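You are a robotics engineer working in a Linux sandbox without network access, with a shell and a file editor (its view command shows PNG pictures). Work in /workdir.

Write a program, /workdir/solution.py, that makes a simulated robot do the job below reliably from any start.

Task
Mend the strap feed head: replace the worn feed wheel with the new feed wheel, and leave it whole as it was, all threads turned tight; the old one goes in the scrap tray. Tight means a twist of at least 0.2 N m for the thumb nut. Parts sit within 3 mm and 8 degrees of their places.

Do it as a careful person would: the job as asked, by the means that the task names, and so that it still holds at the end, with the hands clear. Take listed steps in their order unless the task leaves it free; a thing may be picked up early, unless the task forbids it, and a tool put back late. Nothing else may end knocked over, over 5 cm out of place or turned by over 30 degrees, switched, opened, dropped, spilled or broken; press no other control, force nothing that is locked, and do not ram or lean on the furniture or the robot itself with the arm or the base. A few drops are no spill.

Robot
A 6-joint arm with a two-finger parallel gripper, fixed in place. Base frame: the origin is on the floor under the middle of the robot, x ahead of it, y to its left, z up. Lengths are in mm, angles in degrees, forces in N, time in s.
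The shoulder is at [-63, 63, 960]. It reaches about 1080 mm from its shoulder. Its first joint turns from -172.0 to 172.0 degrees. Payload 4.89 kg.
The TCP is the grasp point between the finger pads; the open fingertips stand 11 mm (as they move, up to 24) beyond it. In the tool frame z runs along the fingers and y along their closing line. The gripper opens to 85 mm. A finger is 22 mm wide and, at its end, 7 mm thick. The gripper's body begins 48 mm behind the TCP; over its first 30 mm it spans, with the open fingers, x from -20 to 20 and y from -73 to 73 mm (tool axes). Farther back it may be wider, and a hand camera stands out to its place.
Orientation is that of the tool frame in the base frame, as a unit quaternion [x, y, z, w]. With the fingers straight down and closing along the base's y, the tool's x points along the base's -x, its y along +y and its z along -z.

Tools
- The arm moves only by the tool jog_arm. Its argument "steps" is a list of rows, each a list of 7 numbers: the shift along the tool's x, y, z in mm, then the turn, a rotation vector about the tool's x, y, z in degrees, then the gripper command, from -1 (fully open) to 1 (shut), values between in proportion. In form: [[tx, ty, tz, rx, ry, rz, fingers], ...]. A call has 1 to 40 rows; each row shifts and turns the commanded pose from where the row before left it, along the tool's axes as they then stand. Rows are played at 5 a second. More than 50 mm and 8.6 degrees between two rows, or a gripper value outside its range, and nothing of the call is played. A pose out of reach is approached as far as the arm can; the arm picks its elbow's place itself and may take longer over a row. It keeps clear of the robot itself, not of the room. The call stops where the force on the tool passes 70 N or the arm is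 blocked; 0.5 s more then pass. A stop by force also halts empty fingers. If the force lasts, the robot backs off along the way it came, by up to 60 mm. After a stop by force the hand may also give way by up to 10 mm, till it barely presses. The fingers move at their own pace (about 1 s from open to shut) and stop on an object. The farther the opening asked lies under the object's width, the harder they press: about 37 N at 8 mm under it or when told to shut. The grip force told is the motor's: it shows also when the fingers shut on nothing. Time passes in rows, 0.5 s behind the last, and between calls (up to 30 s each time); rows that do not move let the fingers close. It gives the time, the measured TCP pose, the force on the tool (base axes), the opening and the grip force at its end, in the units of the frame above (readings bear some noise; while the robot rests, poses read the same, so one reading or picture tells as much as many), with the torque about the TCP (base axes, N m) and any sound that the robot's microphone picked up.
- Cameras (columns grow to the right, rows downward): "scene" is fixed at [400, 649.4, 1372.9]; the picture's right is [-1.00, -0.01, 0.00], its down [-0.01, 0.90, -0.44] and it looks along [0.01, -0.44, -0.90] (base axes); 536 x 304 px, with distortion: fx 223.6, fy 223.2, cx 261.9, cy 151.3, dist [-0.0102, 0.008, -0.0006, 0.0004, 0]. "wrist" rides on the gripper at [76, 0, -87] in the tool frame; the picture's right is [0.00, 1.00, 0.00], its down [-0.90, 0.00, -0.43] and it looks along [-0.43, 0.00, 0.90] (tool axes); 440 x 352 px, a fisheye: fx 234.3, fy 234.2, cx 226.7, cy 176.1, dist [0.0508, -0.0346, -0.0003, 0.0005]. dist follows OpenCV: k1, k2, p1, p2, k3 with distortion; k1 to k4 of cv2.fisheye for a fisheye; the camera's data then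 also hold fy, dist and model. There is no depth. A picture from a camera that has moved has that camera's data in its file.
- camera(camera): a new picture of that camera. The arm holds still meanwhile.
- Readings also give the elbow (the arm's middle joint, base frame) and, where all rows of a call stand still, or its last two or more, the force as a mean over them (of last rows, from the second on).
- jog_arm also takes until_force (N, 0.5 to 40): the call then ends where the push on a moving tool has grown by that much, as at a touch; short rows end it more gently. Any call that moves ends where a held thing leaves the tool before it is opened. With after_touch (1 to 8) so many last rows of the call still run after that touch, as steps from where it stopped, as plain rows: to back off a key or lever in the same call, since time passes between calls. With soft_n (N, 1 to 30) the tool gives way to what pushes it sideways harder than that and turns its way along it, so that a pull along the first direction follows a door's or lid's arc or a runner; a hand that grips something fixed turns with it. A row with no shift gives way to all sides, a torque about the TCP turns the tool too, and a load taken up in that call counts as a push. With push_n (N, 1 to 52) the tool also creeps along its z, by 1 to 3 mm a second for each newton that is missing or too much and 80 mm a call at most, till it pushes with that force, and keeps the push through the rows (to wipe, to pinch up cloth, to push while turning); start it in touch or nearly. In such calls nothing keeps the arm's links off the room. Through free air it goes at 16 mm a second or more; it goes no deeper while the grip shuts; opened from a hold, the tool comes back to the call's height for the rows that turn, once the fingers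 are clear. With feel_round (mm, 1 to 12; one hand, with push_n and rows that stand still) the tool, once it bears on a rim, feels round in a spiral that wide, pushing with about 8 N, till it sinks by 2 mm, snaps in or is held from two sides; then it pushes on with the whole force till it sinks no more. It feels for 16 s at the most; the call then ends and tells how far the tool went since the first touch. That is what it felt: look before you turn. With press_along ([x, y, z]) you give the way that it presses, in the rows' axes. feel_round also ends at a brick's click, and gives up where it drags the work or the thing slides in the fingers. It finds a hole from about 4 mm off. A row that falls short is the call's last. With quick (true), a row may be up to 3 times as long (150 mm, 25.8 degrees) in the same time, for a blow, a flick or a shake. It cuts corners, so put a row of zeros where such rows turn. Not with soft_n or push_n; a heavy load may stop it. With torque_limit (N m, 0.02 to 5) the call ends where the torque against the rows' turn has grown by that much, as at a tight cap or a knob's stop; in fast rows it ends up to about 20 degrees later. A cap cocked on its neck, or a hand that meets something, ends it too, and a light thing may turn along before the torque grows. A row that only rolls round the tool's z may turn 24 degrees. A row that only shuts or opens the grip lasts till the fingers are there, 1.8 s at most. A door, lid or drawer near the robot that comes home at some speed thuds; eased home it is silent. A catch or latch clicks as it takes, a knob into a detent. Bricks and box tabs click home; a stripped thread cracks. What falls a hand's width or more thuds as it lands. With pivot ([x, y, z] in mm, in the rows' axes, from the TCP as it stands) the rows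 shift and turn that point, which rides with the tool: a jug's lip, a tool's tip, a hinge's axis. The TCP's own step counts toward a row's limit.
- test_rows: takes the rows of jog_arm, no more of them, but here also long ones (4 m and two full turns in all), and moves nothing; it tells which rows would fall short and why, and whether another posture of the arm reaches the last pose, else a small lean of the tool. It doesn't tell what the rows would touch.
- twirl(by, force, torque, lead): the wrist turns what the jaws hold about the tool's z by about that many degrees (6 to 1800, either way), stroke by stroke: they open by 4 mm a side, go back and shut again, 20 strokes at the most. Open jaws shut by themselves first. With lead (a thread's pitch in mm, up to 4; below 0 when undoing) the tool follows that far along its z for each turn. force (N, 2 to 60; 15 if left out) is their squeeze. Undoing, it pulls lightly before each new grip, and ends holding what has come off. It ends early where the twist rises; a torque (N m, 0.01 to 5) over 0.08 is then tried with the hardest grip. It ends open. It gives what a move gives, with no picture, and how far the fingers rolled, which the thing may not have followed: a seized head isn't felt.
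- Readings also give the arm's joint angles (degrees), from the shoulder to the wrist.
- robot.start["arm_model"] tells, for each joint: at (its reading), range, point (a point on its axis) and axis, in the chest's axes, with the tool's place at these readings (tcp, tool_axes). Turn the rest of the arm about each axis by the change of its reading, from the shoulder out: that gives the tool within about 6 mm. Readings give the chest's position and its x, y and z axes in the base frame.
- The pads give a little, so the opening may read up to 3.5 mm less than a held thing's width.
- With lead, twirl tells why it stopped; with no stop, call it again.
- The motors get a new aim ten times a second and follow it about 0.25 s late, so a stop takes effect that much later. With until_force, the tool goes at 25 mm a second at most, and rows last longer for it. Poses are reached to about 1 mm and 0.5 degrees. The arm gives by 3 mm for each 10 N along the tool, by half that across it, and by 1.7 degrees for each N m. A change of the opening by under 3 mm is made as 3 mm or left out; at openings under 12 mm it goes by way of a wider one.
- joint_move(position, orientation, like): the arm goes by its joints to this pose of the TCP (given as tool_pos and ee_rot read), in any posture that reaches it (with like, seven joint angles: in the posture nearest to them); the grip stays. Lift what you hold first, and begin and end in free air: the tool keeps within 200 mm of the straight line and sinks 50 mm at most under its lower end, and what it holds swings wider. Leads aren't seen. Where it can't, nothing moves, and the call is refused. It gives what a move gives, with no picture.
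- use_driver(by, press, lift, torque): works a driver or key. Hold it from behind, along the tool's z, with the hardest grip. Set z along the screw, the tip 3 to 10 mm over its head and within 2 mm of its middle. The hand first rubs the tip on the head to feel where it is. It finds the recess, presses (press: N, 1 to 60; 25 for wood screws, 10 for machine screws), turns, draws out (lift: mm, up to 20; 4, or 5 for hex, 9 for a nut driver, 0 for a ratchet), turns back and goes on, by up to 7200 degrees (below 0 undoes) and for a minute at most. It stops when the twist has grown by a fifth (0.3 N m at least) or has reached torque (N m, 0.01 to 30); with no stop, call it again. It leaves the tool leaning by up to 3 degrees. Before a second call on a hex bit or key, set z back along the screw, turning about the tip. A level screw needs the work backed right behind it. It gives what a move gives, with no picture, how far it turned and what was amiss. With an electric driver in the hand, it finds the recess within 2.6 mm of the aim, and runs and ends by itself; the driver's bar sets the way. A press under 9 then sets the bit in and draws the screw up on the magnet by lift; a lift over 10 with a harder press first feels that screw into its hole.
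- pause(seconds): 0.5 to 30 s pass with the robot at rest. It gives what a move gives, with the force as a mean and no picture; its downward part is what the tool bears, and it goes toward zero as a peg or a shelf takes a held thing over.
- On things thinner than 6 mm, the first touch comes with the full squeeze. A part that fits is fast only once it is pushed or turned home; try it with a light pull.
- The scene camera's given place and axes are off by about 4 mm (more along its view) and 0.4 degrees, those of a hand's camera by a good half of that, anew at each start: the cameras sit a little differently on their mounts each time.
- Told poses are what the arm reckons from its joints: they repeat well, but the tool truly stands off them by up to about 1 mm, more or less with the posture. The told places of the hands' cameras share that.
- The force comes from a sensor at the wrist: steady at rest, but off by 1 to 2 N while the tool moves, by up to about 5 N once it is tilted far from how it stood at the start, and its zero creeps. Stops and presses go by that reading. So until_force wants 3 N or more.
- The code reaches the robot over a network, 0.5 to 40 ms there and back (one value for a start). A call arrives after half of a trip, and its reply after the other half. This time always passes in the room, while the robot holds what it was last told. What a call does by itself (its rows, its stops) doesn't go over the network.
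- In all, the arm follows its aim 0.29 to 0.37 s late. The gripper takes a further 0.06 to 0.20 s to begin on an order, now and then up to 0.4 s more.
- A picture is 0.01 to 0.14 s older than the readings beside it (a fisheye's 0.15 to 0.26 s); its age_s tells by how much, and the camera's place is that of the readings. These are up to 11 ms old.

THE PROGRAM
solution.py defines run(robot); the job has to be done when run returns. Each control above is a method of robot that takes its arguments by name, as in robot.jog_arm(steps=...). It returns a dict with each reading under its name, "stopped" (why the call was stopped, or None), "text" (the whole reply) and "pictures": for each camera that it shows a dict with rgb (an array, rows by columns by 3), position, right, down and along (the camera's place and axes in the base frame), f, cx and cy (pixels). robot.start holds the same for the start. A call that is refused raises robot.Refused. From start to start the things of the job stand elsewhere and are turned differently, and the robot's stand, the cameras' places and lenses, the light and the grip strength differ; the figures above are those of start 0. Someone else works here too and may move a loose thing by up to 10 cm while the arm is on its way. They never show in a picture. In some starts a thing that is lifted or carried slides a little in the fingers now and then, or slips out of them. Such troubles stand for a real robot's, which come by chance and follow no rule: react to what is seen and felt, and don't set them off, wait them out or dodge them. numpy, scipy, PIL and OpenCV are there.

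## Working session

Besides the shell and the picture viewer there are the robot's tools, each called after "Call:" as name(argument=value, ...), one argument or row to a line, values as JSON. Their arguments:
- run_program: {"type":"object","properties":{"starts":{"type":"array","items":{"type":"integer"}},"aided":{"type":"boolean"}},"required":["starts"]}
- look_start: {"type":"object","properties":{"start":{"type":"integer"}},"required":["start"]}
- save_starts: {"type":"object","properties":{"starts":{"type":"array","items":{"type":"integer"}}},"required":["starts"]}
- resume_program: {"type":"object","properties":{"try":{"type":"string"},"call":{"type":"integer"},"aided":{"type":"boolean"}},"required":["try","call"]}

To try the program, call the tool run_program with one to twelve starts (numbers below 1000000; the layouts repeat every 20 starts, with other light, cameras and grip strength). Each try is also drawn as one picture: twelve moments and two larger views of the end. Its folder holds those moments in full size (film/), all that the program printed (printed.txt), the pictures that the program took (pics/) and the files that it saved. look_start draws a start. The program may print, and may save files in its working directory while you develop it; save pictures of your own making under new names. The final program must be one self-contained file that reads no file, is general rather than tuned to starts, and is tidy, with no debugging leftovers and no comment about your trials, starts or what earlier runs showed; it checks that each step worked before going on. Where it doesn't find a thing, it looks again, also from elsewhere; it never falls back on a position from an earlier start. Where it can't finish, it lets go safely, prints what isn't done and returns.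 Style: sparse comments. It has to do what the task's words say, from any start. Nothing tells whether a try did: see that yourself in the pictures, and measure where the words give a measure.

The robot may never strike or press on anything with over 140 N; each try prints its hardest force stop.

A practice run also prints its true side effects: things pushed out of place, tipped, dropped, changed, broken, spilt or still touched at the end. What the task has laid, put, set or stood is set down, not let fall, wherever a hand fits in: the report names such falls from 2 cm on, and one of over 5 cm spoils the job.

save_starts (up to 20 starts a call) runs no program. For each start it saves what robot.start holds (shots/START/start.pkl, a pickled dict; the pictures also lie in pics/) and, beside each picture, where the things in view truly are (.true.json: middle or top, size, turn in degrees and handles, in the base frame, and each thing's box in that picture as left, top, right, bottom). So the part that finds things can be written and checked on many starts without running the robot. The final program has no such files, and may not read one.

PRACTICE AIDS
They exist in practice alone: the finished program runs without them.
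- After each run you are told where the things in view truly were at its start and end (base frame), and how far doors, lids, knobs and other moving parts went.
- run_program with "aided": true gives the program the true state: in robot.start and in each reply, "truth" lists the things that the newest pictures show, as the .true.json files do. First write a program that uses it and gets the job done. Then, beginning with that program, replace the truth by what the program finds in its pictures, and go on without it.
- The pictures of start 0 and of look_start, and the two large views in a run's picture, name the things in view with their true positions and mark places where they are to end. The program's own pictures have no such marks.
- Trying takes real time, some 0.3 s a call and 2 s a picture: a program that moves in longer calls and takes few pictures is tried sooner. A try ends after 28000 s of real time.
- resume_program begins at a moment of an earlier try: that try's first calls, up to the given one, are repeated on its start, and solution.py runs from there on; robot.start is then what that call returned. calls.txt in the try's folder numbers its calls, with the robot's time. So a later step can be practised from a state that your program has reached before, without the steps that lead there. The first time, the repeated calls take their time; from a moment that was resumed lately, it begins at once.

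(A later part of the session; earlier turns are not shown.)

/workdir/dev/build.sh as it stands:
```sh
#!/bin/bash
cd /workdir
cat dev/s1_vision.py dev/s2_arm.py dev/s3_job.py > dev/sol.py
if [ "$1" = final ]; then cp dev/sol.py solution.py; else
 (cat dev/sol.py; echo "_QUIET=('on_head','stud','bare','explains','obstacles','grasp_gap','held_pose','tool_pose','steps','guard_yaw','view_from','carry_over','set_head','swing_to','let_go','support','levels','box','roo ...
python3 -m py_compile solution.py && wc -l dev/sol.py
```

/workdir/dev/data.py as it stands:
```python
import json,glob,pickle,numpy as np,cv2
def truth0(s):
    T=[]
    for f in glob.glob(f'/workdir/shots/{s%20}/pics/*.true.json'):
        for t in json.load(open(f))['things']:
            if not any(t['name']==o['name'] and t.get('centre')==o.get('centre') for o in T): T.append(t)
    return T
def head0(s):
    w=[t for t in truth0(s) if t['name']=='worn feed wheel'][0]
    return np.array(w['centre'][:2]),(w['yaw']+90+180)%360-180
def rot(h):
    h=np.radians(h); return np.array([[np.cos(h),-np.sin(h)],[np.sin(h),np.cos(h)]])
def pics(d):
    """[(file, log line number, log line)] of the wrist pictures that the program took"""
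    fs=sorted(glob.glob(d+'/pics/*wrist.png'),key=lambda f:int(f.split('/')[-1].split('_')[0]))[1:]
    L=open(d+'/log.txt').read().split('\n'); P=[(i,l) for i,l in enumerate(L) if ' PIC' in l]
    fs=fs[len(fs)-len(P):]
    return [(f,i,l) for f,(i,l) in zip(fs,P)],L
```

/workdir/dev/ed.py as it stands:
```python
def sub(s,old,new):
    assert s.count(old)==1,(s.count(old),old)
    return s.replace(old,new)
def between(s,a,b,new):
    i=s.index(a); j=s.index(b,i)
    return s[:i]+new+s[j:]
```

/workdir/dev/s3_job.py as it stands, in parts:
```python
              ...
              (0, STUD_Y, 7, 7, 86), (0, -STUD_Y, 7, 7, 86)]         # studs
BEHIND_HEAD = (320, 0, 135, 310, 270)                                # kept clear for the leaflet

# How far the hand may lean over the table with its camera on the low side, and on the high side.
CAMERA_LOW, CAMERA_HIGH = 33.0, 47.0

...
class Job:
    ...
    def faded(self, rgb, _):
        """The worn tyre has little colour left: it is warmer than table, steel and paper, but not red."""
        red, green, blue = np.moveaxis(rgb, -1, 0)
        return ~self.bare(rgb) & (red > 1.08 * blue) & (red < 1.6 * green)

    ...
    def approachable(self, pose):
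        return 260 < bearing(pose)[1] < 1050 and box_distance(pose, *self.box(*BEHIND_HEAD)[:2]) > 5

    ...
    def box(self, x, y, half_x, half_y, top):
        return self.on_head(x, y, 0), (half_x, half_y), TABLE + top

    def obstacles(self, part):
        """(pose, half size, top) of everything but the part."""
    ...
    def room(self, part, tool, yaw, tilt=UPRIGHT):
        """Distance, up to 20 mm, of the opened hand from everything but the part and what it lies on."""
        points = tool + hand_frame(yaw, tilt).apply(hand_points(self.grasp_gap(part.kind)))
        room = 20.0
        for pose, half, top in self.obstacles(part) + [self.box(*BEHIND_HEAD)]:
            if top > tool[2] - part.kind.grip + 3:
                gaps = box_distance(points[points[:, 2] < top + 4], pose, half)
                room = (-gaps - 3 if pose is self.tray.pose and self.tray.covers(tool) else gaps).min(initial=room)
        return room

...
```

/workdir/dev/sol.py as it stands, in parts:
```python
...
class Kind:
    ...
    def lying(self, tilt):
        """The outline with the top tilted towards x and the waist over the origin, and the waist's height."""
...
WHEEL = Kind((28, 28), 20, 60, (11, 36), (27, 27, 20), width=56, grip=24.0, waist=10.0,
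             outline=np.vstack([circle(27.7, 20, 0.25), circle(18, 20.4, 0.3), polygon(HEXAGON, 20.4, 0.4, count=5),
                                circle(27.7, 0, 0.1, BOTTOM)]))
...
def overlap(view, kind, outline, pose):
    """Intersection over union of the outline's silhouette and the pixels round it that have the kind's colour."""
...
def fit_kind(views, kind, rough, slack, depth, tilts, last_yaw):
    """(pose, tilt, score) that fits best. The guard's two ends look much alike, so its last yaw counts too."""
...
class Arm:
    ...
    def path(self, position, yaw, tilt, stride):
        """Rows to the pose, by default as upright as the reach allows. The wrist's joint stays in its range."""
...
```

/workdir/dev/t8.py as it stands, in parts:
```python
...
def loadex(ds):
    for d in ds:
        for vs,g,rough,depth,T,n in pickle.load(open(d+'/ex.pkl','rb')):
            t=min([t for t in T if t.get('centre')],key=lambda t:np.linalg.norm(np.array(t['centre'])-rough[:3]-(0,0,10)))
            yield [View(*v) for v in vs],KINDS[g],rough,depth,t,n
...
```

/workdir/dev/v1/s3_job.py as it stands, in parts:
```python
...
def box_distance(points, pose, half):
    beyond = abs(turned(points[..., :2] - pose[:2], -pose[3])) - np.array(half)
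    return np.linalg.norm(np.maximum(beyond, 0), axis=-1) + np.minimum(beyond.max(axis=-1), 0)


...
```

View /workdir/dev/a.png

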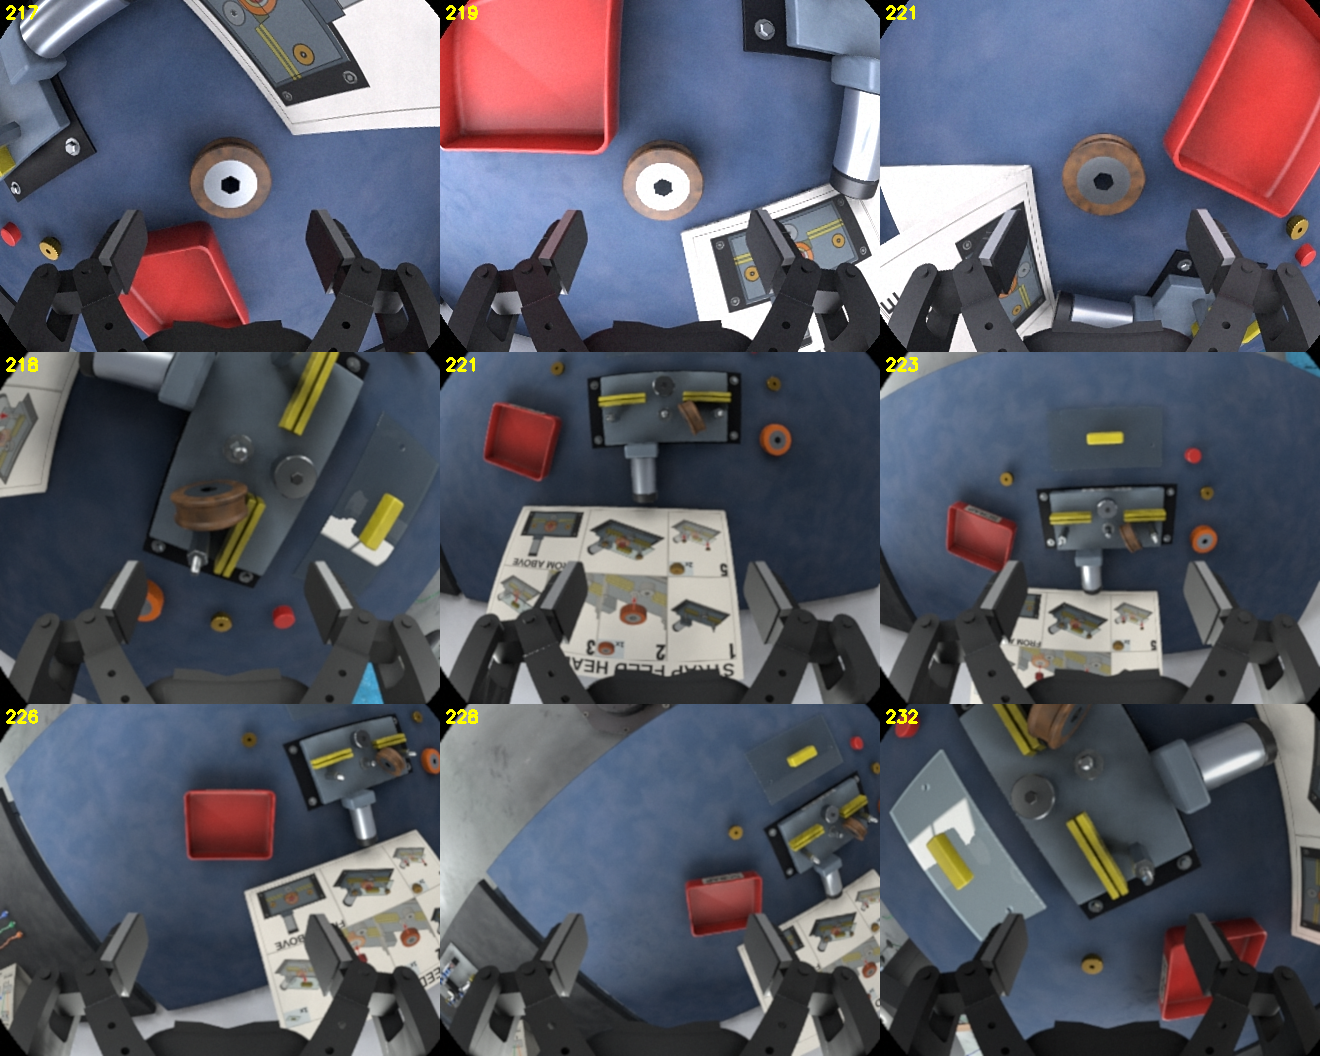

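```bash
cd /workdir; cat dev/t8.py; cat dev/slips.py; python3 dev/slips.py 2>&1 | tail -40 | cut -c1-200
```

```text
import sys,glob,time; sys.path.insert(0,'/workdir/dev')
from data import *; from mont import mont
from sol import *
np.set_printoptions(suppress=True,linewidth=200,precision=2)
KINDS={28.5:NUT,26:CAP,24:WHEEL,32:GUARD}
def loadex(ds):
    for d in ds:
        for vs,g,rough,depth,T,n in pickle.load(open(d+'/ex.pkl','rb')):
            t=min([t for t in T if t.get('centre')],key=lambda t:np.linalg.norm(np.array(t['centre'])-rough[:3]-(0,0,10)))
            yield [View(*v) for v in vs],KINDS[g],rough,depth,t,n
def crop(v,outline,pose,half=26,size=150):
    c=pose[:3]+(0,0,10); u,w=v.pixels(c); r=half/v.pixel_size(c); k=size/2/r
    M=np.array([[k,0,size/2-k*u],[0,k,size/2-k*w]],float)
    im=cv2.warpAffine(np.ascontiguousarray(v.picture['rgb'][...,::-1]),M,(size,size),flags=cv2.INTER_CUBIC)
    if outline is not None:
        R=Rotation.from_rotvec([0,0,np.radians(pose[3])]); P=R.apply(outline[:,:3])+pose[:3]; ray=v.position-P
        vis=((ray*R.apply(outline[:,6:9])).sum(1)>0)|((ray*R.apply(outline[:,9:12])).sum(1)>0)
        for a,b in zip(*v.pixels(P[vis])): im[int(np.clip(round(k*(b-w)+size/2),0,size-1)),int(np.clip(round(k*(a-u)+size/2),0,size-1))]=(0,255,0)
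    return im
if __name__=='__main__':
    ims=[];ls=[]
    for vs,k,rough,depth,t,n in loadex([a for a in sys.argv[1:] if '/' in a]):
        R=[fit_kind(vs,k,rough,7,depth,[tl],0) for tl in k.tilts]; O=np.array([np.mean([overlap(v,k,k.lying(r[1])[0],r[0]) for v in vs]) for r in R]); b=R[np.argmax([r[2] for r in R]+O)]
        print(n,t['name'],t['centre'],'t',t['tilt'],'|',b[0],b[1],np.array([r[2] for r in R]),O,'' if abs(b[1]-t['tilt'])<20 else 'WRONG')
        for v in vs: ims.append(crop(v,k.lying(b[1])[0],b[0],26 if k.width==26 else 45)); ls.append('%d/%d'%(t['tilt'],b[1]))
    mont(ims,'dev/a.png',9,1.1,labels=ls)
import sys,glob,re; sys.path.insert(0,'/workdir/dev')
from data import *
for d in sorted(glob.glob('runs/0*')):
    try: L=open(d+'/log.txt').read().split('\n')
    except: continue
    h,y=head0(int(d.split('start')[1])); name=''
    for l in L:
        m=re.search(r'> (with_part|pick_up|lift_off|unscrew) <([a-z ]+)',l)
        if m: name=m.group(2)
        if 'left the tool' in l:
            p=np.array(eval(re.search(r'p (\[.*?\])',l).group(1))); print(d[5:],name,np.round((p[:2]-h)@rot(y)),p[2],re.search(r'n\d+ dz\S+ rz\S+',l).group(0),re.search(r'row \d+',l).group(0))
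015_start25 guard  [-166.    3.] 879.7 n5 dz-93.1 rz-0 row 5
015_start25 thumb nut  [-25. 192.] 880.1 n5 dz-96.5 rz0 row 5
015_start29 thumb nut  [-23. 194.] 879.9 n5 dz-96.5 rz0 row 5
019_start28 thumb nut  [-26. 196.] 870.6 n5 dz-96.5 rz-0 row 4
019_start29 shaft cap  [-61.  73.] 880.3 n10 dz0.1 rz27 row 5
019_start29 thumb nut  [-134. -162.] 877.1 n5 dz-96.5 rz-0 row 4
019_start41 thumb nut  [-69. 193.] 881.1 n12 dz0.5 rz155 row 12
023_start46 shaft cap  [-173.  161.] 816.2 n4 dz64.1 rz-0 row 4
024_start44 thumb nut  [-103.  202.] 789.0 n5 dz62.3 rz-0 row 5
024_start46 thumb nut  [-102.  189.] 881.6 n12 dz0.5 rz155 row 12
024_start46 guard  [-167.   11.] 879.7 n5 dz-93.0 rz0 row 5
024_start58 thumb nut  [-16. 146.] 879.5 n11 dz-0.0 rz-156 row 8
024_start58 thumb nut  [-30. 177.] 880.2 n5 dz-96.5 rz0 row 5
025_start63 guard  [-165.    4.] 877.2 n5 dz-93.0 rz-0 row 4
025_start65 guard  [-14.  -0.] 859.0 n14 dz-40.0 rz-0 row 9
025_start66 thumb nut  [-108.  187.] 877.5 n5 dz-96.5 rz-0 row 4
026_start74 thumb nut  [-130.  169.] 879.2 n5 dz-96.5 rz0 row 5
026_start74 thumb nut  [-123.  185.] 879.2 n13 dz-0.3 rz-154 row 3
026_start75 new feed wheel  [ -6. 192.] 879.8 n6 dz-101.0 rz0 row 6
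026_start76 thumb nut  [-169.  159.] 880.6 n13 dz0.4 rz152 row 13
026_start76 new feed wheel  [-83. 210.] 879.7 n6 dz-101.0 rz0 row 6
028_start71 guard  [-169.   -1.] 816.3 n4 dz64.1 rz-0 row 4
```

```bash
cd /workdir; cat > dev/t18.py <<'E'
import sys; sys.path.insert(0,'/workdir/dev')
from t8 import *
import os
for d in sorted(glob.glob('runs/02[4-9]*')):
  if not os.path.exists(d+'/ex.pkl'): continue
  for vs,k,rough,depth,t,n in loadex([d]):
    if k is not WHEEL: continue
    out=[]
    for tl in (0,90):
        zs=[(rough[2],depth)]+([(762,0)] if depth else [])
        R=[fit_kind(vs,k,np.r_[rough[:2],z,0],14,dp,[tl],0) for z,dp in zs]
        b=max(R,key=lambda r:r[2]); out.append('%d: %s %.2f o%.2f'%(tl,np.round(b[0]),b[2],np.mean([overlap(v,k,k.lying(tl)[0],b[0]) for v in vs])))
    print(d[5:],t['name'][:5],t['centre'],t['tilt'],'|',*out)
E
time python3 dev/t18.py
```

```text
Still running in the background as job /tmp/bash_jobs.1000/ae9397b7121b (pid 6722).
```

```bash
cd /workdir; kill -- -$(cat /tmp/bash_jobs.1000/ae9397b7121b/pid); cat /tmp/bash_jobs.1000/ae9397b7121b/stdout; nproc
```

```text
2
```

```bash
cd /workdir; cat > dev/t18.py <<'E'
import sys; sys.path.insert(0,'/workdir/dev')
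from t8 import *
import os
for d in ['runs/028_start73','runs/028_start77','runs/028_start71','runs/028_start72']:
  for vs,k,rough,depth,t,n in list(loadex([d]))[:3]:
    if k is not WHEEL: continue
    out=[]
    for tl in (0,90):
        t0=time.time()
        b=fit_kind(vs,k,np.r_[rough[:2],762 if depth else 740,0],12,0,[tl],0)
        out.append('%d: %s %.2f o%.2f %.0fs'%(tl,np.round(b[0]),b[2],np.mean([overlap(v,k,k.lying(tl)[0],b[0]) for v in vs]),time.time()-t0))
    print(d[5:],np.round(rough),t['name'][:5],t['centre'],t['tilt'],'|',*out,flush=True)
E
timeout 400 python3 dev/t18.py
```

```text
028_start73 [ 653. -372.  788.    0.] worn  [655.0, -384.0, 788.0] 90 | 0: [ 647. -362.  762.    8.] 0.05 o0.21 1s 90: [ 646. -362.  762.  129.] 0.10 o0.20 3s
028_start73 [ 551. -467.  772.    0.] worn  [655.0, -384.0, 788.0] 90 | 0: [ 544. -453.  762.  -15.] 0.11 o0.00 1s 90: [ 542. -459.  762.  161.] 0.16 o0.00 3s
028_start73 [ 653. -372.  788.    0.] worn  [655.0, -384.0, 788.0] 90 | 0: [ 647. -362.  762.    8.] 0.04 o0.21 1s 90: [ 647. -361.  762.  128.] 0.09 o0.18 3s
028_start77 [644. 153. 760.   0.] worn  [643.0, 152.0, 770.0] 180 | 0: [643. 152. 762.   0.] 0.20 o0.50 1s 90: [630. 138. 762. 211.] 0.09 o0.26 3s
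028_start77 [630. 201. 764.   0.] feed  [629.0, 200.0, 773.0] 0 | 0: [629. 200. 762.  -5.] 0.28 o0.63 1s 90: [617. 212. 762. 135.] 0.17 o0.38 3s
028_start71 [ 159. -767.  740.    0.] worn  [158.0, -769.0, 750.0] 0 | 0: [ 158. -769.  740.  -22.] 0.46 o0.38 1s 90: [ 154. -772.  740.   65.] 0.13 o0.16 5s
028_start72 [615. 197. 756.   0.] worn  [460.0, 182.0, 755.0] 0 | 0: [605. 187. 762.  35.] 0.08 o0.00 0s 90: [613. 193. 762. 158.] 0.15 o0.00 3s
028_start72 [615. 305. 756.   0.] thumb [595.0, 444.0, 748.0] 0 | 0: [605. 307. 762.  25.] 0.07 o0.00 0s 90: [611. 314. 762. 163.] 0.17 o0.00 3s
028_start72 [459. 182. 744.   0.] worn  [460.0, 182.0, 755.0] 0 | 0: [463. 182. 740.  -6.] 0.16 o0.37 1s 90: [467. 182. 740. 184.] 0.12 o0.17 5s
```

```bash
cd /workdir; cat > dev/p2.py <<'E'
import sys; sys.path.insert(0,'dev')
from ed import *
s=open('dev/s3_job.py').read()
s=between(s,"BEHIND_HEAD = (320","\n# How far the hand","""
# The space behind the head in which the leaflet may stand, leaning back.
LEAFLET_BOXES = [(320 + top / 2, 0, 150, 310, top) for top in (30, 100, 270)]
""")
s=sub(s,"box_distance(pose, *self.box(*BEHIND_HEAD)[:2]) > 5","box_distance(pose, *self.box(*LEAFLET_BOXES[0])[:2]) > 5")
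s=sub(s,"self.obstacles(part) + [self.box(*BEHIND_HEAD)]","self.obstacles(part) + [self.box(*box) for box in LEAFLET_BOXES]")
s=sub(s,"(red > 1.08 * blue) & (red < 1.6 * green)","(red > 1.07 * np.maximum(green, blue)) & (red < 1.6 * green)")
open('dev/s3_job.py','w').write(s)
E
python3 dev/p2.py; dev/build.sh
```

```text
1320 dev/sol.py
```

Call:
run_program(
  starts=[10,31,52,53,54,35,36,57,38,39],
  aided=true,
)

```text
start 10: the program ran to its end; ended at 656 s after 329 calls; force stops 0; side effects: none; picture: runs/029_start10/film.png
truly, at the start (base frame, mm): feed wheel middle [647.0, 515.0, 750.0], turned 153.0 degrees; guard middle [615.0, 250.0, 816.0], turned -90.0 degrees; thumb nut middle [629.0, 332.0, 817.0], turned -90.0 degrees; thumb nut middle [629.0, 168.0, 817.0], turned -90.0 degrees; worn feed wheel middle [629.0, 250.0, 773.0], turned -90.0 degrees; scrap tray top [709.0, -34.0, 744.0], turned -83.0 degrees
truly, at the end (base frame, mm): feed wheel middle [629.0, 250.0, 773.0], turned 147.0 degrees; guard middle [616.0, 250.0, 816.0], turned -90.0 degrees; thumb nut middle [629.0, 332.0, 817.0], turned 29.0 degrees; thumb nut middle [629.0, 168.0, 817.0], turned 31.0 degrees; worn feed wheel middle [711.0, -33.0, 754.0], turned -82.0 degrees; scrap tray top [709.0, -34.0, 744.0], turned -83.0 degrees; scrap tray middle [709.0, -34.0, 757.0], turned -83.0 degrees
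The feed wheel is replaced and the head is closed.
t 655.5 calls 329

start 31: the program ran to its end; ended at 712 s after 365 calls; force stops 0; side effects: none; picture: runs/029_start31/film.png
truly, at the start (base frame, mm): feed wheel middle [692.0, -749.0, 750.0], turned -166.0 degrees; guard middle [350.0, -615.0, 816.0], turned 180.0 degrees; shaft cap middle [350.0, -629.0, 791.0], turned 180.0 degrees; thumb nut middle [432.0, -629.0, 817.0], turned 180.0 degrees; thumb nut middle [268.0, -629.0, 817.0], turned 180.0 degrees; worn feed wheel middle [350.0, -629.0, 773.0], turned 180.0 degrees; scrap tray top [61.0, -671.0, 744.0], turned 174.0 degrees; scrap tray middle [61.0, -671.0, 757.0], turned 174.0 degrees
truly, at the end (base frame, mm): feed wheel middle [350.0, -629.0, 773.0], turned -124.0 degrees; guard middle [349.0, -616.0, 816.0], turned 180.0 degrees; thumb nut middle [432.0, -629.0, 817.0], turned -62.0 degrees; thumb nut middle [268.0, -629.0, 817.0], turned -61.0 degrees; worn feed wheel middle [60.0, -672.0, 754.0], turned 174.0 degrees; scrap tray top [61.0, -671.0, 744.0], turned 174.0 degrees; leaflet middle [398.0, -854.0, 873.0], turned -164.0 degrees; scrap tray middle [61.0, -671.0, 757.0], turned 174.0 degrees
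The feed wheel is replaced and the head is closed.
t 712.3 calls 365

start 52: the program ran to its end; ended at 690 s after 346 calls; force stops 0; side effects: none; picture: runs/029_start52/film.png
truly, at the start (base frame, mm): feed wheel middle [688.0, 427.0, 750.0], turned 105.0 degrees; guard middle [615.0, 250.0, 816.0], turned -90.0 degrees; shaft cap middle [629.0, 250.0, 791.0], turned -90.0 degrees; thumb nut middle [629.0, 332.0, 817.0], turned -90.0 degrees; thumb nut middle [629.0, 168.0, 817.0], turned -90.0 degrees; worn feed wheel middle [629.0, 250.0, 773.0], turned -90.0 degrees; scrap tray top [602.0, -56.0, 744.0], turned -88.0 degrees; scrap tray middle [602.0, -56.0, 757.0], turned -88.0 degrees
truly, at the end (base frame, mm): feed wheel middle [629.0, 250.0, 773.0], turned 88.0 degrees; guard middle [615.0, 249.0, 816.0], turned -90.0 degrees; shaft cap middle [629.0, 250.0, 791.0], turned -104.0 degrees; thumb nut middle [629.0, 332.0, 817.0], turned 36.0 degrees; thumb nut middle [629.0, 168.0, 817.0], turned 30.0 degrees; worn feed wheel middle [603.0, -55.0, 754.0], turned -82.0 degrees; scrap tray top [602.0, -56.0, 744.0], turned -88.0 degrees; scrap tray middle [602.0, -56.0, 757.0], turned -88.0 degrees
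The feed wheel is replaced and the head is closed.
t 689.7 calls 346

start 53: the program ran to its end; ended at 673 s after 330 calls; force stops 0; side effects: none; picture: runs/029_start53/film.png
truly, at the start (base frame, mm): feed wheel middle [791.0, -295.0, 750.0], turned -14.0 degrees; guard middle [612.0, -399.0, 816.0], turned -135.0 degrees; shaft cap middle [622.0, -409.0, 791.0], turned -135.0 degrees; thumb nut middle [680.0, -351.0, 817.0], turned -135.0 degrees; thumb nut middle [564.0, -467.0, 817.0], turned -135.0 degrees; worn feed wheel middle [622.0, -409.0, 773.0], turned -135.0 degrees; scrap tray top [434.0, -615.0, 744.0], turned -159.0 degrees
truly, at the end (base frame, mm): feed wheel middle [622.0, -409.0, 773.0], turned -18.0 degrees; guard middle [612.0, -400.0, 816.0], turned -135.0 degrees; shaft cap middle [622.0, -409.0, 791.0], turned -135.0 degrees; thumb nut middle [680.0, -351.0, 817.0], turned 0.0 degrees; thumb nut middle [564.0, -467.0, 817.0], turned -22.0 degrees; worn feed wheel middle [434.0, -615.0, 754.0], turned -159.0 degrees; scrap tray top [434.0, -615.0, 744.0], turned -159.0 degrees; scrap tray middle [434.0, -615.0, 757.0], turned -159.0 degrees; leaflet middle [733.0, -670.0, 873.0], turned -139.0 degrees
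The feed wheel is replaced and the head is closed.
t 672.6 calls 330

start 54: the program ran to its end; ended at 669 s after 329 calls; force stops 0; side effects: none; picture: runs/029_start54/film.png
truly, at the start (base frame, mm): feed wheel middle [783.0, -201.0, 750.0], turned -97.0 degrees; guard middle [647.0, -364.0, 816.0], turned -135.0 degrees; shaft cap middle [657.0, -374.0, 791.0], turned -135.0 degrees; thumb nut middle [715.0, -316.0, 817.0], turned -135.0 degrees; thumb nut middle [599.0, -432.0, 817.0], turned -135.0 degrees; worn feed wheel middle [657.0, -374.0, 773.0], turned -135.0 degrees; scrap tray top [394.0, -439.0, 744.0], turned -121.0 degrees
truly, at the end (base frame, mm): feed wheel middle [657.0, -374.0, 773.0], turned -134.0 degrees; guard middle [647.0, -365.0, 816.0], turned -135.0 degrees; shaft cap middle [657.0, -374.0, 791.0], turned -136.0 degrees; thumb nut middle [715.0, -316.0, 817.0], turned -15.0 degrees; thumb nut middle [599.0, -432.0, 817.0], turned -20.0 degrees; worn feed wheel middle [393.0, -439.0, 754.0], turned -121.0 degrees; scrap tray top [394.0, -439.0, 744.0], turned -121.0 degrees; scrap tray middle [394.0, -439.0, 757.0], turned -121.0 degrees
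The feed wheel is replaced and the head is closed.
t 669.3 calls 329

start 35: the program ran to its end; ended at 663 s after 332 calls; force stops 0; side effects: none; picture: runs/029_start35/film.png
truly, at the start (base frame, mm): feed wheel middle [623.0, 441.0, 750.0], turned 114.0 degrees; guard middle [615.0, 250.0, 816.0], turned -90.0 degrees; thumb nut middle [629.0, 332.0, 817.0], turned -90.0 degrees; thumb nut middle [629.0, 168.0, 817.0], turned -90.0 degrees; worn feed wheel middle [629.0, 250.0, 773.0], turned -90.0 degrees; scrap tray top [630.0, -25.0, 744.0], turned -60.0 degrees; scrap tray middle [630.0, -25.0, 757.0], turned -60.0 degrees
truly, at the end (base frame, mm): feed wheel middle [629.0, 250.0, 773.0], turned -151.0 degrees; guard middle [616.0, 250.0, 816.0], turned -90.0 degrees; thumb nut middle [629.0, 332.0, 817.0], turned 28.0 degrees; thumb nut middle [629.0, 168.0, 817.0], turned 27.0 degrees; worn feed wheel middle [631.0, -25.0, 754.0], turned -60.0 degrees; scrap tray top [630.0, -25.0, 744.0], turned -60.0 degrees; scrap tray middle [630.0, -25.0, 757.0], turned -60.0 degrees
The feed wheel is replaced and the head is closed.
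t 663.2 calls 332

start 36: the program ran to its end; ended at 719 s after 370 calls; force stops 0; side effects: none; picture: runs/029_start36/film.png
truly, at the start (base frame, mm): feed wheel middle [548.0, 360.0, 750.0], turned 91.0 degrees; guard middle [615.0, 150.0, 816.0], turned -90.0 degrees; thumb nut middle [629.0, 232.0, 817.0], turned -90.0 degrees; thumb nut middle [629.0, 68.0, 817.0], turned -90.0 degrees; worn feed wheel middle [629.0, 150.0, 773.0], turned -90.0 degrees; scrap tray top [642.0, -167.0, 744.0], turned -85.0 degrees
truly, at the end (base frame, mm): feed wheel middle [629.0, 150.0, 773.0], turned 88.0 degrees; guard middle [616.0, 149.0, 816.0], turned -90.0 degrees; thumb nut middle [629.0, 232.0, 817.0], turned 122.0 degrees; thumb nut middle [629.0, 68.0, 817.0], turned 37.0 degrees; worn feed wheel middle [643.0, -167.0, 754.0], turned -81.0 degrees; scrap tray top [642.0, -167.0, 744.0], turned -85.0 degrees; scrap tray middle [642.0, -167.0, 757.0], turned -85.0 degrees
The feed wheel is replaced and the head is closed.
t 718.5 calls 370

start 57: the program ran to its end; ended at 649 s after 334 calls; force stops 0; side effects: none; picture: runs/029_start57/film.png
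truly, at the start (base frame, mm): feed wheel middle [420.0, 242.0, 750.0], turned 51.0 degrees; guard middle [615.0, 200.0, 816.0], turned -90.0 degrees; thumb nut middle [629.0, 282.0, 817.0], turned -90.0 degrees; thumb nut middle [629.0, 118.0, 817.0], turned -90.0 degrees; worn feed wheel middle [629.0, 200.0, 773.0], turned -90.0 degrees; scrap tray top [514.0, -34.0, 744.0], turned -115.0 degrees; scrap tray middle [514.0, -34.0, 757.0], turned -115.0 degrees
truly, at the end (base frame, mm): feed wheel middle [629.0, 200.0, 773.0], turned 27.0 degrees; guard middle [616.0, 200.0, 816.0], turned -90.0 degrees; shaft cap middle [629.0, 200.0, 791.0], turned -90.0 degrees; thumb nut middle [629.0, 282.0, 817.0], turned 30.0 degrees; thumb nut middle [629.0, 118.0, 817.0], turned 28.0 degrees; worn feed wheel middle [515.0, -35.0, 754.0], turned -115.0 degrees; scrap tray top [514.0, -34.0, 744.0], turned -115.0 degrees; scrap tray middle [514.0, -34.0, 757.0], turned -115.0 degrees; leaflet middle [881.0, 239.0, 873.0], turned -94.0 degrees
The feed wheel is replaced and the head is closed.
t 649.2 calls 334

start 38: the program ran to its end; ended at 683 s after 350 calls; force stops 0; side effects: none; picture: runs/029_start38/film.png
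truly, at the start (base frame, mm): feed wheel middle [494.0, 463.0, 750.0], turned -78.0 degrees; guard middle [615.0, 300.0, 816.0], turned -90.0 degrees; thumb nut middle [629.0, 382.0, 817.0], turned -90.0 degrees; thumb nut middle [629.0, 218.0, 817.0], turned -90.0 degrees; worn feed wheel middle [629.0, 300.0, 773.0], turned -90.0 degrees; scrap tray top [566.0, -5.0, 744.0], turned -100.0 degrees
truly, at the end (base frame, mm): feed wheel middle [629.0, 300.0, 773.0], turned -88.0 degrees; guard middle [616.0, 299.0, 816.0], turned -90.0 degrees; thumb nut middle [629.0, 382.0, 817.0], turned -12.0 degrees; thumb nut middle [629.0, 218.0, 817.0], turned -20.0 degrees; worn feed wheel middle [566.0, -6.0, 754.0], turned -101.0 degrees; scrap tray top [566.0, -5.0, 744.0], turned -100.0 degrees; scrap tray middle [566.0, -5.0, 757.0], turned -100.0 degrees
The feed wheel is replaced and the head is closed.
t 682.7 calls 350

start 39: the program ran to its end; ended at 699 s after 363 calls; force stops 0; side effects: none; picture: runs/029_start39/film.png
truly, at the start (base frame, mm): feed wheel middle [960.0, -276.0, 750.0], turned -26.0 degrees; guard middle [753.0, -329.0, 816.0], turned -135.0 degrees; thumb nut middle [821.0, -280.0, 817.0], turned -135.0 degrees; thumb nut middle [705.0, -396.0, 817.0], turned -135.0 degrees; worn feed wheel middle [763.0, -338.0, 773.0], turned -135.0 degrees; scrap tray top [549.0, -530.0, 744.0], turned -147.0 degrees
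truly, at the end (base frame, mm): feed wheel middle [763.0, -339.0, 773.0], turned 42.0 degrees; guard middle [754.0, -329.0, 816.0], turned -135.0 degrees; shaft cap middle [763.0, -338.0, 791.0], turned -135.0 degrees; thumb nut middle [821.0, -280.0, 817.0], turned -19.0 degrees; thumb nut middle [705.0, -396.0, 817.0], turned -15.0 degrees; worn feed wheel middle [549.0, -530.0, 754.0], turned -147.0 degrees; scrap tray top [549.0, -530.0, 744.0], turned -147.0 degrees; scrap tray middle [549.0, -530.0, 757.0], turned -147.0 degrees
The feed wheel is replaced and the head is closed.
t 699.0 calls 363
```

```bash
cd /workdir; python3 dev/summ.py 'runs/029*'; grep -n "fit_nut 0" runs/029_start36/log.txt; awk '/> fit_nut 0/{p=1} p{print} /< fit_nut True/{if(p)exit}' runs/029_start36/log.txt | grep -vE "PIC|shut_on|regrip" | sed 's/  */ /g' | cut -c1-230 | tail -75
```

```text
10 g39 |th u7 |th u7 |gu |sh |wo |ne |sh |gu |th 7s T0 T0 |th 7s T9 T27
31 g44 |th u7 |th u7 |gu |sh |wo |ne relay |sh nogrip exT0:0.55 feel |gu |th 7s T0 T0 |th 7s T18 T0
35 g49 |th u7 |th u7 |gu |sh |wo |ne |sh |gu |th 7s T8 T0 |th 7s T18 T0
36 g42 |th u7 |th u7 |gu |sh |wo |ne |sh |gu h(-9.0,-1.6) SLID exT0:0.34 |th 7s T8 T0 |th exT0:0.57 7s T0 T0
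38 g50 |th u7 |th u7 |gu |sh |wo |ne |sh |gu |th nogrip exT0:0.52 7s T36 T0 |th 7s T33 T1
39 g49 |th u7 |th u7 |gu |sh |wo |ne relay |sh feel |gu nogrip exT0:0.29 |th 7s T26 T0 |th 7s T9 T1
52 g42 |th u7 |th u7 |gu |sh |wo |ne nogrip exT0:0.46 |sh |gu |th 7s T0 T0 |th feel 7s T8 T0
53 g44 |th u7 |th u7 |gu |sh |wo |ne |sh feel |gu |th 7s T0 T0 |th 7s T7 T0
54 g44 |th u7 |th u7 |gu |sh |wo |ne |sh feel |gu |th 7s T9 T0 |th 7s T8 T20
57 g38 |th u7 |th u7 |gu |sh |wo |ne |sh |gu |th 7s T20 T0 |th 7s T9 T0
656:  > fit_nut 0
 > fit_nut 0
 > line_up [628.88 231.77 809. -0.03] 20 174.57
 #258 t454 n5 dz-96.5 rz-0 p [621.3, 328.2, 879.7] F [0.0, -0.3, -0.9] Mz -0.02 gap 26.0 42 j 90 
 #259 t457 n14 dz-0.0 rz-246 p [629.4, 231.8, 879.6] F [-0.6, 0.5, -0.1] Mz 0.0 gap 26.0 42 j -165 
 #260 t458 n2 dz8.4 rz-0 p [629.5, 232.0, 871.1] F [0.5, 0.0, 0.4] Mz 0.0 gap 26.0 42 j -165 
 > look_at_held
 < look_at_held 0.12 hold [ 0.38 -0.1 -28.5 71.64] at [629.14 232.14 842.6 246.14]
 #262 t459 n2 dz13.9 rz-0 p [629.5, 232.0, 857.2] F [0.0, -0.2, 0.3] Mz 0.0 gap 26.0 42 j -166 
 < line_up True hold [ 0.38 -0.1 -28.5 71.64] at [629.14 232.14 828.7 246.59]
 > start_thread
 > sinks_to 818.50 4
 #263 t462 n11 dz16.4 rz-0 {'until_force': 4} p [629.1, 231.9, 843.4] F [0.2, 0.1, 0.1] Mz -0.01 gap 25.6 42 j -166 stopped in row 11: the force on the tool changed by as much as was ask 
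 < sinks_to True hold [ 0.38 -0.1 -28.5 71.64] at [628.74 232.04 814.9 246.59]
 #264 t463 n1 dz0.9 rz0 p [629.1, 231.8, 843.4] F [-3.5, 0.3, 3.7] Mz -0.01 gap 25.6 42 j -166 
 #265 t468 n20 dz0.4 rz160 {'pivot': [-0.375, -0.10416666666666669, 0.0], 'torque_limit': 0.15} p [629.1, 232.0, 842.9] F [0.1, -0.1, 0.8] Mz 0.01 gap 25.6 42 j -5 
 #266 t469 n1 dz-0.2 rz0 p [629.1, 232.0, 842.9] F [0.1, -0.2, 0.0] Mz -0.02 gap 25.6 42 j -5 
 > comes_away
 #267 t470 n3 dz-3.5 rz0 p [629.1, 232.0, 842.9] F [0.4, 0.2, -8.5] Mz -0.02 gap 25.6 42 j -5 
 < comes_away False hold [ 0.38 -0.1 -28.5 71.64] at [629.49 232. 814.4 86.57]
 < start_thread True hold [ 0.38 -0.1 -28.5 71.64] at [629.49 232. 814.4 86.57]
 > screw_tight <thumb nut [628.88 231.77 809. -0.03] t0>
 #268 t472 n1 dz0.0 rz0 p [629.1, 232.0, 842.9] F [0.0, -0.2, 0.3] Mz -0.01 gap 34.8 0 j -5 
 #269 t474 n9 dz2.9 rz-160 p [629.0, 231.6, 843.4] F [-0.3, 0.3, 0.2] Mz 0.0 gap 34.8 0 j -165 
 #270 t476 n1 dz0.0 rz0 p [629.0, 231.9, 843.5] F [0.3, 1.7, 1.0] Mz 0.0 gap 26.0 42 j -165 
 #271 t480 n14 dz0.9 rz330 {'torque_limit': 0.12} p [629.0, 231.9, 842.5] F [-0.2, -0.3, 3.1] Mz 0.02 gap 26.0 42 j 165 
 #272 t481 n1 dz0.0 rz0 p [629.0, 231.8, 841.8] F [0.0, 0.0, 1.0] Mz -0.01 gap 34.8 0 j 165 
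 #273 t485 n16 dz-0.0 rz-330 p [628.8, 231.4, 842.1] F [-0.2, -0.2, 0.2] Mz 0.0 gap 34.8 0 j -165 
 #274 t486 n1 dz0.0 rz0 p [628.8, 231.6, 842.2] F [0.2, 0.8, 0.5] Mz 0.0 gap 26.0 42 j -165 
 #275 t490 n14 dz0.9 rz330 {'torque_limit': 0.12} p [628.8, 231.7, 841.0] F [0.5, 0.2, 0.2] Mz 0.02 gap 26.0 41 j 165 
 #276 t491 n1 dz0.0 rz0 p [628.8, 231.8, 841.0] F [-0.2, 0.1, 0.1] Mz -0.02 gap 34.8 0 j 165 
 #277 t495 n16 dz-0.2 rz-330 p [628.6, 231.9, 840.4] F [-0.1, -0.4, 0.4] Mz 0.01 gap 34.8 0 j -165 
 #278 t496 n1 dz0.0 rz0 p [628.6, 231.9, 840.5] F [0.4, 0.1, 0.3] Mz 0.0 gap 26.0 41 j -165 
 #279 t500 n14 dz0.9 rz330 {'torque_limit': 0.12} p [628.6, 231.7, 839.2] F [0.2, 0.2, 0.2] Mz 0.01 gap 26.0 42 j 165 
 #280 t501 n1 dz0.0 rz0 p [628.6, 231.7, 839.3] F [-0.1, -0.1, 0.4] Mz 0.0 gap 34.8 0 j 165 
 #281 t504 n16 dz-0.3 rz-330 p [628.6, 232.0, 839.4] F [0.2, 0.1, 0.3] Mz 0.0 gap 34.8 0 j -165 
 #282 t506 n1 dz0.0 rz0 p [628.6, 231.8, 839.5] F [0.1, 0.1, 0.3] Mz 0.0 gap 26.0 42 j -165 
 #283 t509 n14 dz0.9 rz330 {'torque_limit': 0.12} p [628.7, 231.8, 839.0] F [-0.7, -0.5, 2.8] Mz 0.02 gap 26.0 41 j 165 
 #284 t510 n1 dz0.0 rz0 p [628.8, 231.8, 837.9] F [-0.4, 0.1, 0.8] Mz 0.0 gap 34.8 0 j 165 
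 #285 t514 n16 dz-0.3 rz-330 p [628.7, 231.9, 838.5] F [0.1, -0.2, 0.6] Mz 0.0 gap 34.8 0 j -165 
 #286 t516 n1 dz0.0 rz0 p [628.7, 232.0, 838.6] F [0.1, 0.4, 1.0] Mz 0.0 gap 26.0 42 j -165 
 #287 t519 n14 dz0.9 rz330 {'torque_limit': 0.12} p [628.7, 231.8, 837.7] F [-0.5, -0.2, 3.1] Mz 0.03 gap 26.0 42 j 165 
 #288 t520 n1 dz0.0 rz0 p [628.7, 231.8, 837.7] F [0.5, -0.4, 0.3] Mz 0.0 gap 34.8 0 j 165 
 #289 t524 n16 dz-0.3 rz-330 p [628.7, 232.1, 837.4] F [0.0, -0.4, 0.2] Mz 0.01 gap 34.8 0 j -165 
 #290 t526 n1 dz0.0 rz0 p [628.7, 231.9, 837.5] F [0.1, -1.3, 0.5] Mz 0.02 gap 26.0 42 j -165 
 #291 t529 n14 dz0.9 rz330 {'torque_limit': 0.12} p [628.5, 231.6, 836.5] F [-0.4, 0.3, 0.5] Mz 0.03 gap 26.0 42 j 165 
 #292 t530 n1 dz0.0 rz0 p [628.5, 231.6, 836.5] F [-0.1, -0.1, 0.3] Mz 0.0 gap 34.8 0 j 165 
 #293 t534 n16 dz-0.4 rz-330 p [629.0, 231.7, 836.6] F [0.1, 0.0, 0.4] Mz 0.0 gap 34.8 0 j -165 
 #294 t536 n1 dz0.0 rz0 p [629.0, 231.8, 836.6] F [0.1, -0.1, 0.6] Mz 0.0 gap 26.0 42 j -165 
 #295 t537 n14 dz0.9 rz330 {'torque_limit': 0.12} p [628.9, 231.8, 836.5] F [-0.2, 0.5, 0.6] Mz -0.08 gap 25.6 42 j -128 stopped in row 4: the torque grew by the amount asked; the commanded p 
 #296 t538 n1 dz0.0 rz0 p [628.9, 231.8, 836.5] F [-0.1, -0.4, 0.5] Mz -0.01 gap 35.6 0 j -130 
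 #297 t540 n8 dz-1.6 rz128 p [628.8, 232.2, 837.7] F [0.0, -0.3, 0.2] Mz -0.01 gap 35.6 0 j -2 
 #298 t542 n1 dz0.0 rz0 p [628.9, 232.0, 837.7] F [-0.2, -1.6, 0.2] Mz 0.0 gap 25.2 42 j -2 
 #299 t554 TWIRL {'by': 120, 'force': 20, 'torque': 0.33, 'lead': 1.0} ['tool_pos: [628.9, 232.1, 837.7]', 'fingers rolled: 8.0', 'strokes: 2', 'stopped: the twist at the wrist rose to the torque asked for']
 #300 t567 TWIRL {'by': 60, 'force': 20, 'torque': 0.33, 'lead': 1.0} ['tool_pos: [628.9, 232.1, 837.7]', 'fingers rolled: 0.0', 'strokes: 2', 'stopped: the twist at the wrist rose to the torque asked for']
 > leave_mounted [628.88 231.77 809. -0.03] 12
 #301 t568 n1 dz0.0 rz0 p [629.0, 232.1, 837.7] F [0.5, -0.7, 0.4] Mz 0.0 gap 38.4 0 j 23 
 #302 t569 n3 dz-42.3 rz-0 p [628.9, 231.8, 879.9] F [0.0, -0.2, 0.1] Mz 0.0 gap 38.4 0 j 23 
 < leave_mounted True hold None at None
 < screw_tight True hold None at None
 < fit_nut True hold None at None
```

```bash
cd /workdir; grep -n " PIC" runs/029_start36/log.txt | tail -14 | sed 's/  */ /g; s/; scrap.*//; s/worn fe[^;]*;//; s/feed wh[^;]*;//' | cut -c1-260; cat > dev/t19.py <<'E'
import sys,glob,re; sys.path.insert(0,'/workdir/dev')
from data import *
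for d in sorted(glob.glob('runs/0[12][0-9]*')):
    try: L=open(d+'/log.txt').read().split('\n')
    except: continue
    h,y=head0(int(d.split('start')[1]))
    P=[l for l in L if ' PIC' in l]
    tw=re.findall(r"'torque': ([\d.]+).*?rolled: (\S+?)\..*?(rose to the torque|\])",'\n'.join(l for l in L if 'TWIRL' in l))
    if len(tw)<4: continue
    n=re.findall(r'thumb n \[([^]]*)\] y(\S+) t0',P[-1])
    n=sorted([(-round(((np.array(eval(c))[:2]-h)@rot(y))[1]),round((float(a)-y+180)%360-180),eval(c)[2]) for c,a in n])
    g=re.findall(r'gap 25\.\d (\d+)',' '.join(L))
    print(d[5:],'g'+g[0],[x[1] for x in n],' '.join(t[1]+('' if t[2]!=']' else '!') for t in tw))
E
python3 dev/t19.py
```

```text
589: #236 PIC  guard [461.0, 157.0, 753.0] y-82.0 t0; shaft c [629.0, 150.0, 791.0] y-74.0 t0; thumb n [621.0, 328.0, 748.0] y-96.0 t0; thumb n [539.0, -44.0, 748.0] y-126.0 t0; worn fe [643.0, -167.0, 754.0] y-81.0 t0
602: #241 PIC  guard [615.0, 150.0, 857.0] y-90.0 t0; shaft c [629.0, 150.0, 791.0] y-74.0 t0; thumb n [621.0, 328.0, 748.0] y-96.0 t0; thumb n [539.0, -44.0, 748.0] y-126.0 t0; worn fe [643.0, -167.0, 754.0] y-81.0 t0
619: #247 PIC  guard [613.0, 150.0, 814.0] y-90.0 t17; shaft c [629.0, 150.0, 791.0] y-74.0 t0; thumb n [621.0, 328.0, 748.0] y-96.0 t0; thumb n [539.0, -44.0, 748.0] y-126.0 t0; worn fe [643.0, -167.0, 754.0] y-81.0 t0
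637: #252 PIC  guard [613.0, 150.0, 814.0] y-90.0 t17; thumb n [621.0, 328.0, 748.0] y-96.0 t0; thumb n [539.0, -44.0, 748.0] y-126.0 t0; worn fe [643.0, -167.0, 754.0] y-81.0 t0
649: #256 PIC  guard [613.0, 150.0, 814.0] y-90.0 t17; thumb n [622.0, 328.0, 748.0] y-96.0 t1; thumb n [539.0, -44.0, 748.0] y-126.0 t0; worn fe [643.0, -167.0, 754.0] y-81.0 t0
662: #261 PIC  guard [613.0, 150.0, 814.0] y-90.0 t17; shaft c [629.0, 150.0, 791.0] y-74.0 t0; thumb n [629.0, 232.0, 851.0] y150.0 t1; thumb n [539.0, -44.0, 748.0] y-126.0 t0; worn fe [643.0, -167.0, 754.0] y-81.0 t0
754: #304 PIC  guard [616.0, 149.0, 816.0] y-90.0 t0; shaft c [629.0, 150.0, 791.0] y-74.0 t0; thumb n [629.0, 232.0, 817.0] y122.0 t0; thumb n [539.0, -44.0, 748.0] y-126.0 t0; worn fe [643.0, -167.0, 754.0] y-81.0 t0
766: #308 PIC  guard [616.0, 149.0, 816.0] y-90.0 t0; thumb n [629.0, 232.0, 817.0] y122.0 t0; thumb n [539.0, -44.0, 748.0] y-126.0 t0; worn fe [643.0, -167.0, 754.0] y-81.0 t0
768: #310 PIC  guard [616.0, 149.0, 816.0] y-90.0 t0; shaft c [629.0, 150.0, 791.0] y-74.0 t0; thumb n [629.0, 232.0, 817.0] y122.0 t0; thumb n [539.0, -44.0, 748.0] y-126.0 t0; worn fe [643.0, -167.0, 754.0] y-81.0 t0
770: #312 PIC  guard [616.0, 149.0, 816.0] y-90.0 t0; thumb n [629.0, 232.0, 817.0] y122.0 t0; thumb n [539.0, -44.0, 748.0] y-126.0 t0; worn fe [643.0, -167.0, 754.0] y-81.0 t0
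785: #317 PIC  guard [616.0, 149.0, 816.0] y-90.0 t0; shaft c [629.0, 150.0, 791.0] y-74.0 t0; thumb n [629.0, 232.0, 817.0] y122.0 t0; thumb n [539.0, -44.0, 748.0] y-126.0 t0; worn fe [643.0, -167.0, 754.0] y-81.0 t0
798: #322 PIC  guard [616.0, 149.0, 816.0] y-90.0 t0; thumb n [629.0, 232.0, 817.0] y122.0 t0; thumb n [539.0, -44.0, 748.0] y-126.0 t1; worn fe [643.0, -167.0, 754.0] y-81.0 t0
811: #327 PIC  guard [616.0, 149.0, 816.0] y-90.0 t0; shaft c [629.0, 150.0, 791.0] y-74.0 t0; thumb n [629.0, 232.0, 817.0] y122.0 t0; thumb n [630.0, 68.0, 851.0] y69.0 t1; worn fe [643.0, -167.0, 754.0] y-81.0 t0
902: #370 PIC  guard [616.0, 149.0, 816.0] y-90.0 t0; thumb n [629.0, 232.0, 817.0] y122.0 t0; thumb n [629.0, 68.0, 817.0] y37.0 t0; worn fe [643.0, -167.0, 754.0] y-81.0 t0
019_start27 g40 [30, 55] 7 0 33 26
019_start28 g37 [25, -27] 26 0 9 0
019_start29 g52 [13, -149] 35 0 29 0
019_start33 g49 [45, 27] 34 0 0 0
019_start37 g40 [32, 28] 20 0 28 0
019_start41 g47 [27, 30] 8 0 0 0
019_start45 g38 [24, 25] 0 0 8 60! 0 0
019_start49 g40 [16, 31] 8 0 35 0
022_start42 g47 [104, -34] 0 0 0 1
022_start50 g52 [61, 59] 0 0 18 0
024_start43 g44 [15, 12] 0 27 9 0
024_start46 g40 [8, -51] 44 0 0 0
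024_start55 g43 [35, 52] 0 16 8 6
024_start56 g41 [32, 50] 7 0 7 0
024_start58 g48 [113, -33] 9 20 19 0
025_start60 g46 [27, 85] 0 0 0 0
025_start61 g39 [27, 30] 35 0 0 26
025_start62 g41 [-16, -50] 7 0 26 0
025_start63 g46 [12, 23] 34 0 8 0
025_start64 g46 [15, 24] 0 0 34 0
025_start66 g42 [-69, -51] 9 0 27 0
025_start67 g40 [15, 55] 0 0 8 20
025_start68 g45 [26, -25] 22 0 18 0
025_start69 g48 [20, 30] 0 0 8 0
026_start70 g45 [28, 95] 26 1 10 21
026_start74 g38 [-67, 14] 0 0 0 19
026_start75 g44 [-107, 29] 9 0 8 0
026_start76 g37 [133, 43] 0 0 20 0
028_start72 g40 [34, 28] 1 1 9 1
028_start77 g45 [37, 27] 44 0 13 0
028_start78 g37 [28, 46] 29 0 8 0
028_start79 g46 [45, 30] 12 0 7 0
029_start10 g39 [29, 31] 0 0 9 27
029_start31 g44 [28, 29] 0 0 18 0
029_start35 g49 [28, 27] 8 0 18 0
029_start36 g42 [122, 37] 8 0 0 0
029_start38 g50 [-12, -20] 36 0 33 1
029_start39 g49 [26, 30] 26 0 9 1
029_start52 g42 [36, 30] 0 0 8 0
029_start53 g44 [45, 23] 0 0 7 0
029_start54 g44 [30, 25] 9 0 8 20
029_start57 g38 [30, 28] 20 0 9 0
```

```bash
cd /workdir; cat > dev/t20.py <<'E'
import sys,glob,re; sys.path.insert(0,'/workdir/dev')
from data import *
out=[]
for d in sorted(glob.glob('runs/02[2-9]*')):
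    try: L=open(d+'/log.txt').read().split('\n')
    except: continue
    h,y=head0(int(d.split('start')[1]))
    P=[l for l in L if ' PIC' in l]
    if sum('TWIRL' in l for l in L)<4: continue
    fin=[(np.array(eval(c)),float(a)) for c,a in re.findall(r'thumb n \[([^]]*)\] y(\S+) t0',P[-1])]
    hov={}
    for l in P[8:]:
        for c,a in re.findall(r'thumb n \[([^]]*)\] y(\S+) t',l):
            c=np.array(eval(c))
            for k,(f,_) in enumerate(fin):
                if 845<c[2]<857 and np.hypot(*(c-f)[:2])<6: hov[k]=float(a)
    for k in hov: out.append((round((hov[k]-y+180)%360-180),round((fin[k][1]-y+180)%360-180),round((fin[k][1]-hov[k]+180)%360-180)))
for o in sorted(out): print(o,end=' ')
E
python3 dev/t20.py
```

```text
(-76, -107, -31) (-46, -69, -23) (-38, -67, -29) (-20, -50, -30) (-19, -51, -32) (-19, -51, -32) (-4, -34, -30) (0, -33, -33) (6, -20, -26) (7, -25, -32) (14, -16, -30) (20, -12, -32) (38, 8, -30) (42, 14, -28) (43, 12, -31) (44, 12, -32) (45, 15, -30) (45, 15, -30) (45, 15, -30) (48, 20, -28) (53, 26, -27) (56, 23, -33) (56, 23, -33) (56, 24, -32) (57, 25, -32) (57, 27, -30) (57, 27, -30) (57, 28, -29) (58, 26, -32) (58, 28, -30) (58, 29, -29) (58, 35, -23) (59, 27, -32) (59, 28, -31) (59, 28, -31) (59, 30, -29) (59, 34, -25) (60, 27, -33) (60, 28, -32) (60, 28, -32) (60, 29, -31) (60, 30, -30) (60, 32, -28) (60, 36, -24) (61, 29, -32) (61, 30, -31) (61, 30, -31) (61, 31, -30) (62, 30, -32) (62, 30, -32) (62, 30, -32) (68, 37, -31) (69, 37, -32) (73, 43, -30) (74, 52, -22) (75, 45, -30) (75, 45, -30) (76, 46, -30) (81, 50, -31) (87, 55, -32) (92, 59, -33) (92, 61, -31) (118, 85, -33) (124, 95, -29) (134, 104, -30) (142, 113, -29) (150, 122, -28) (162, 133, -29) 
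```

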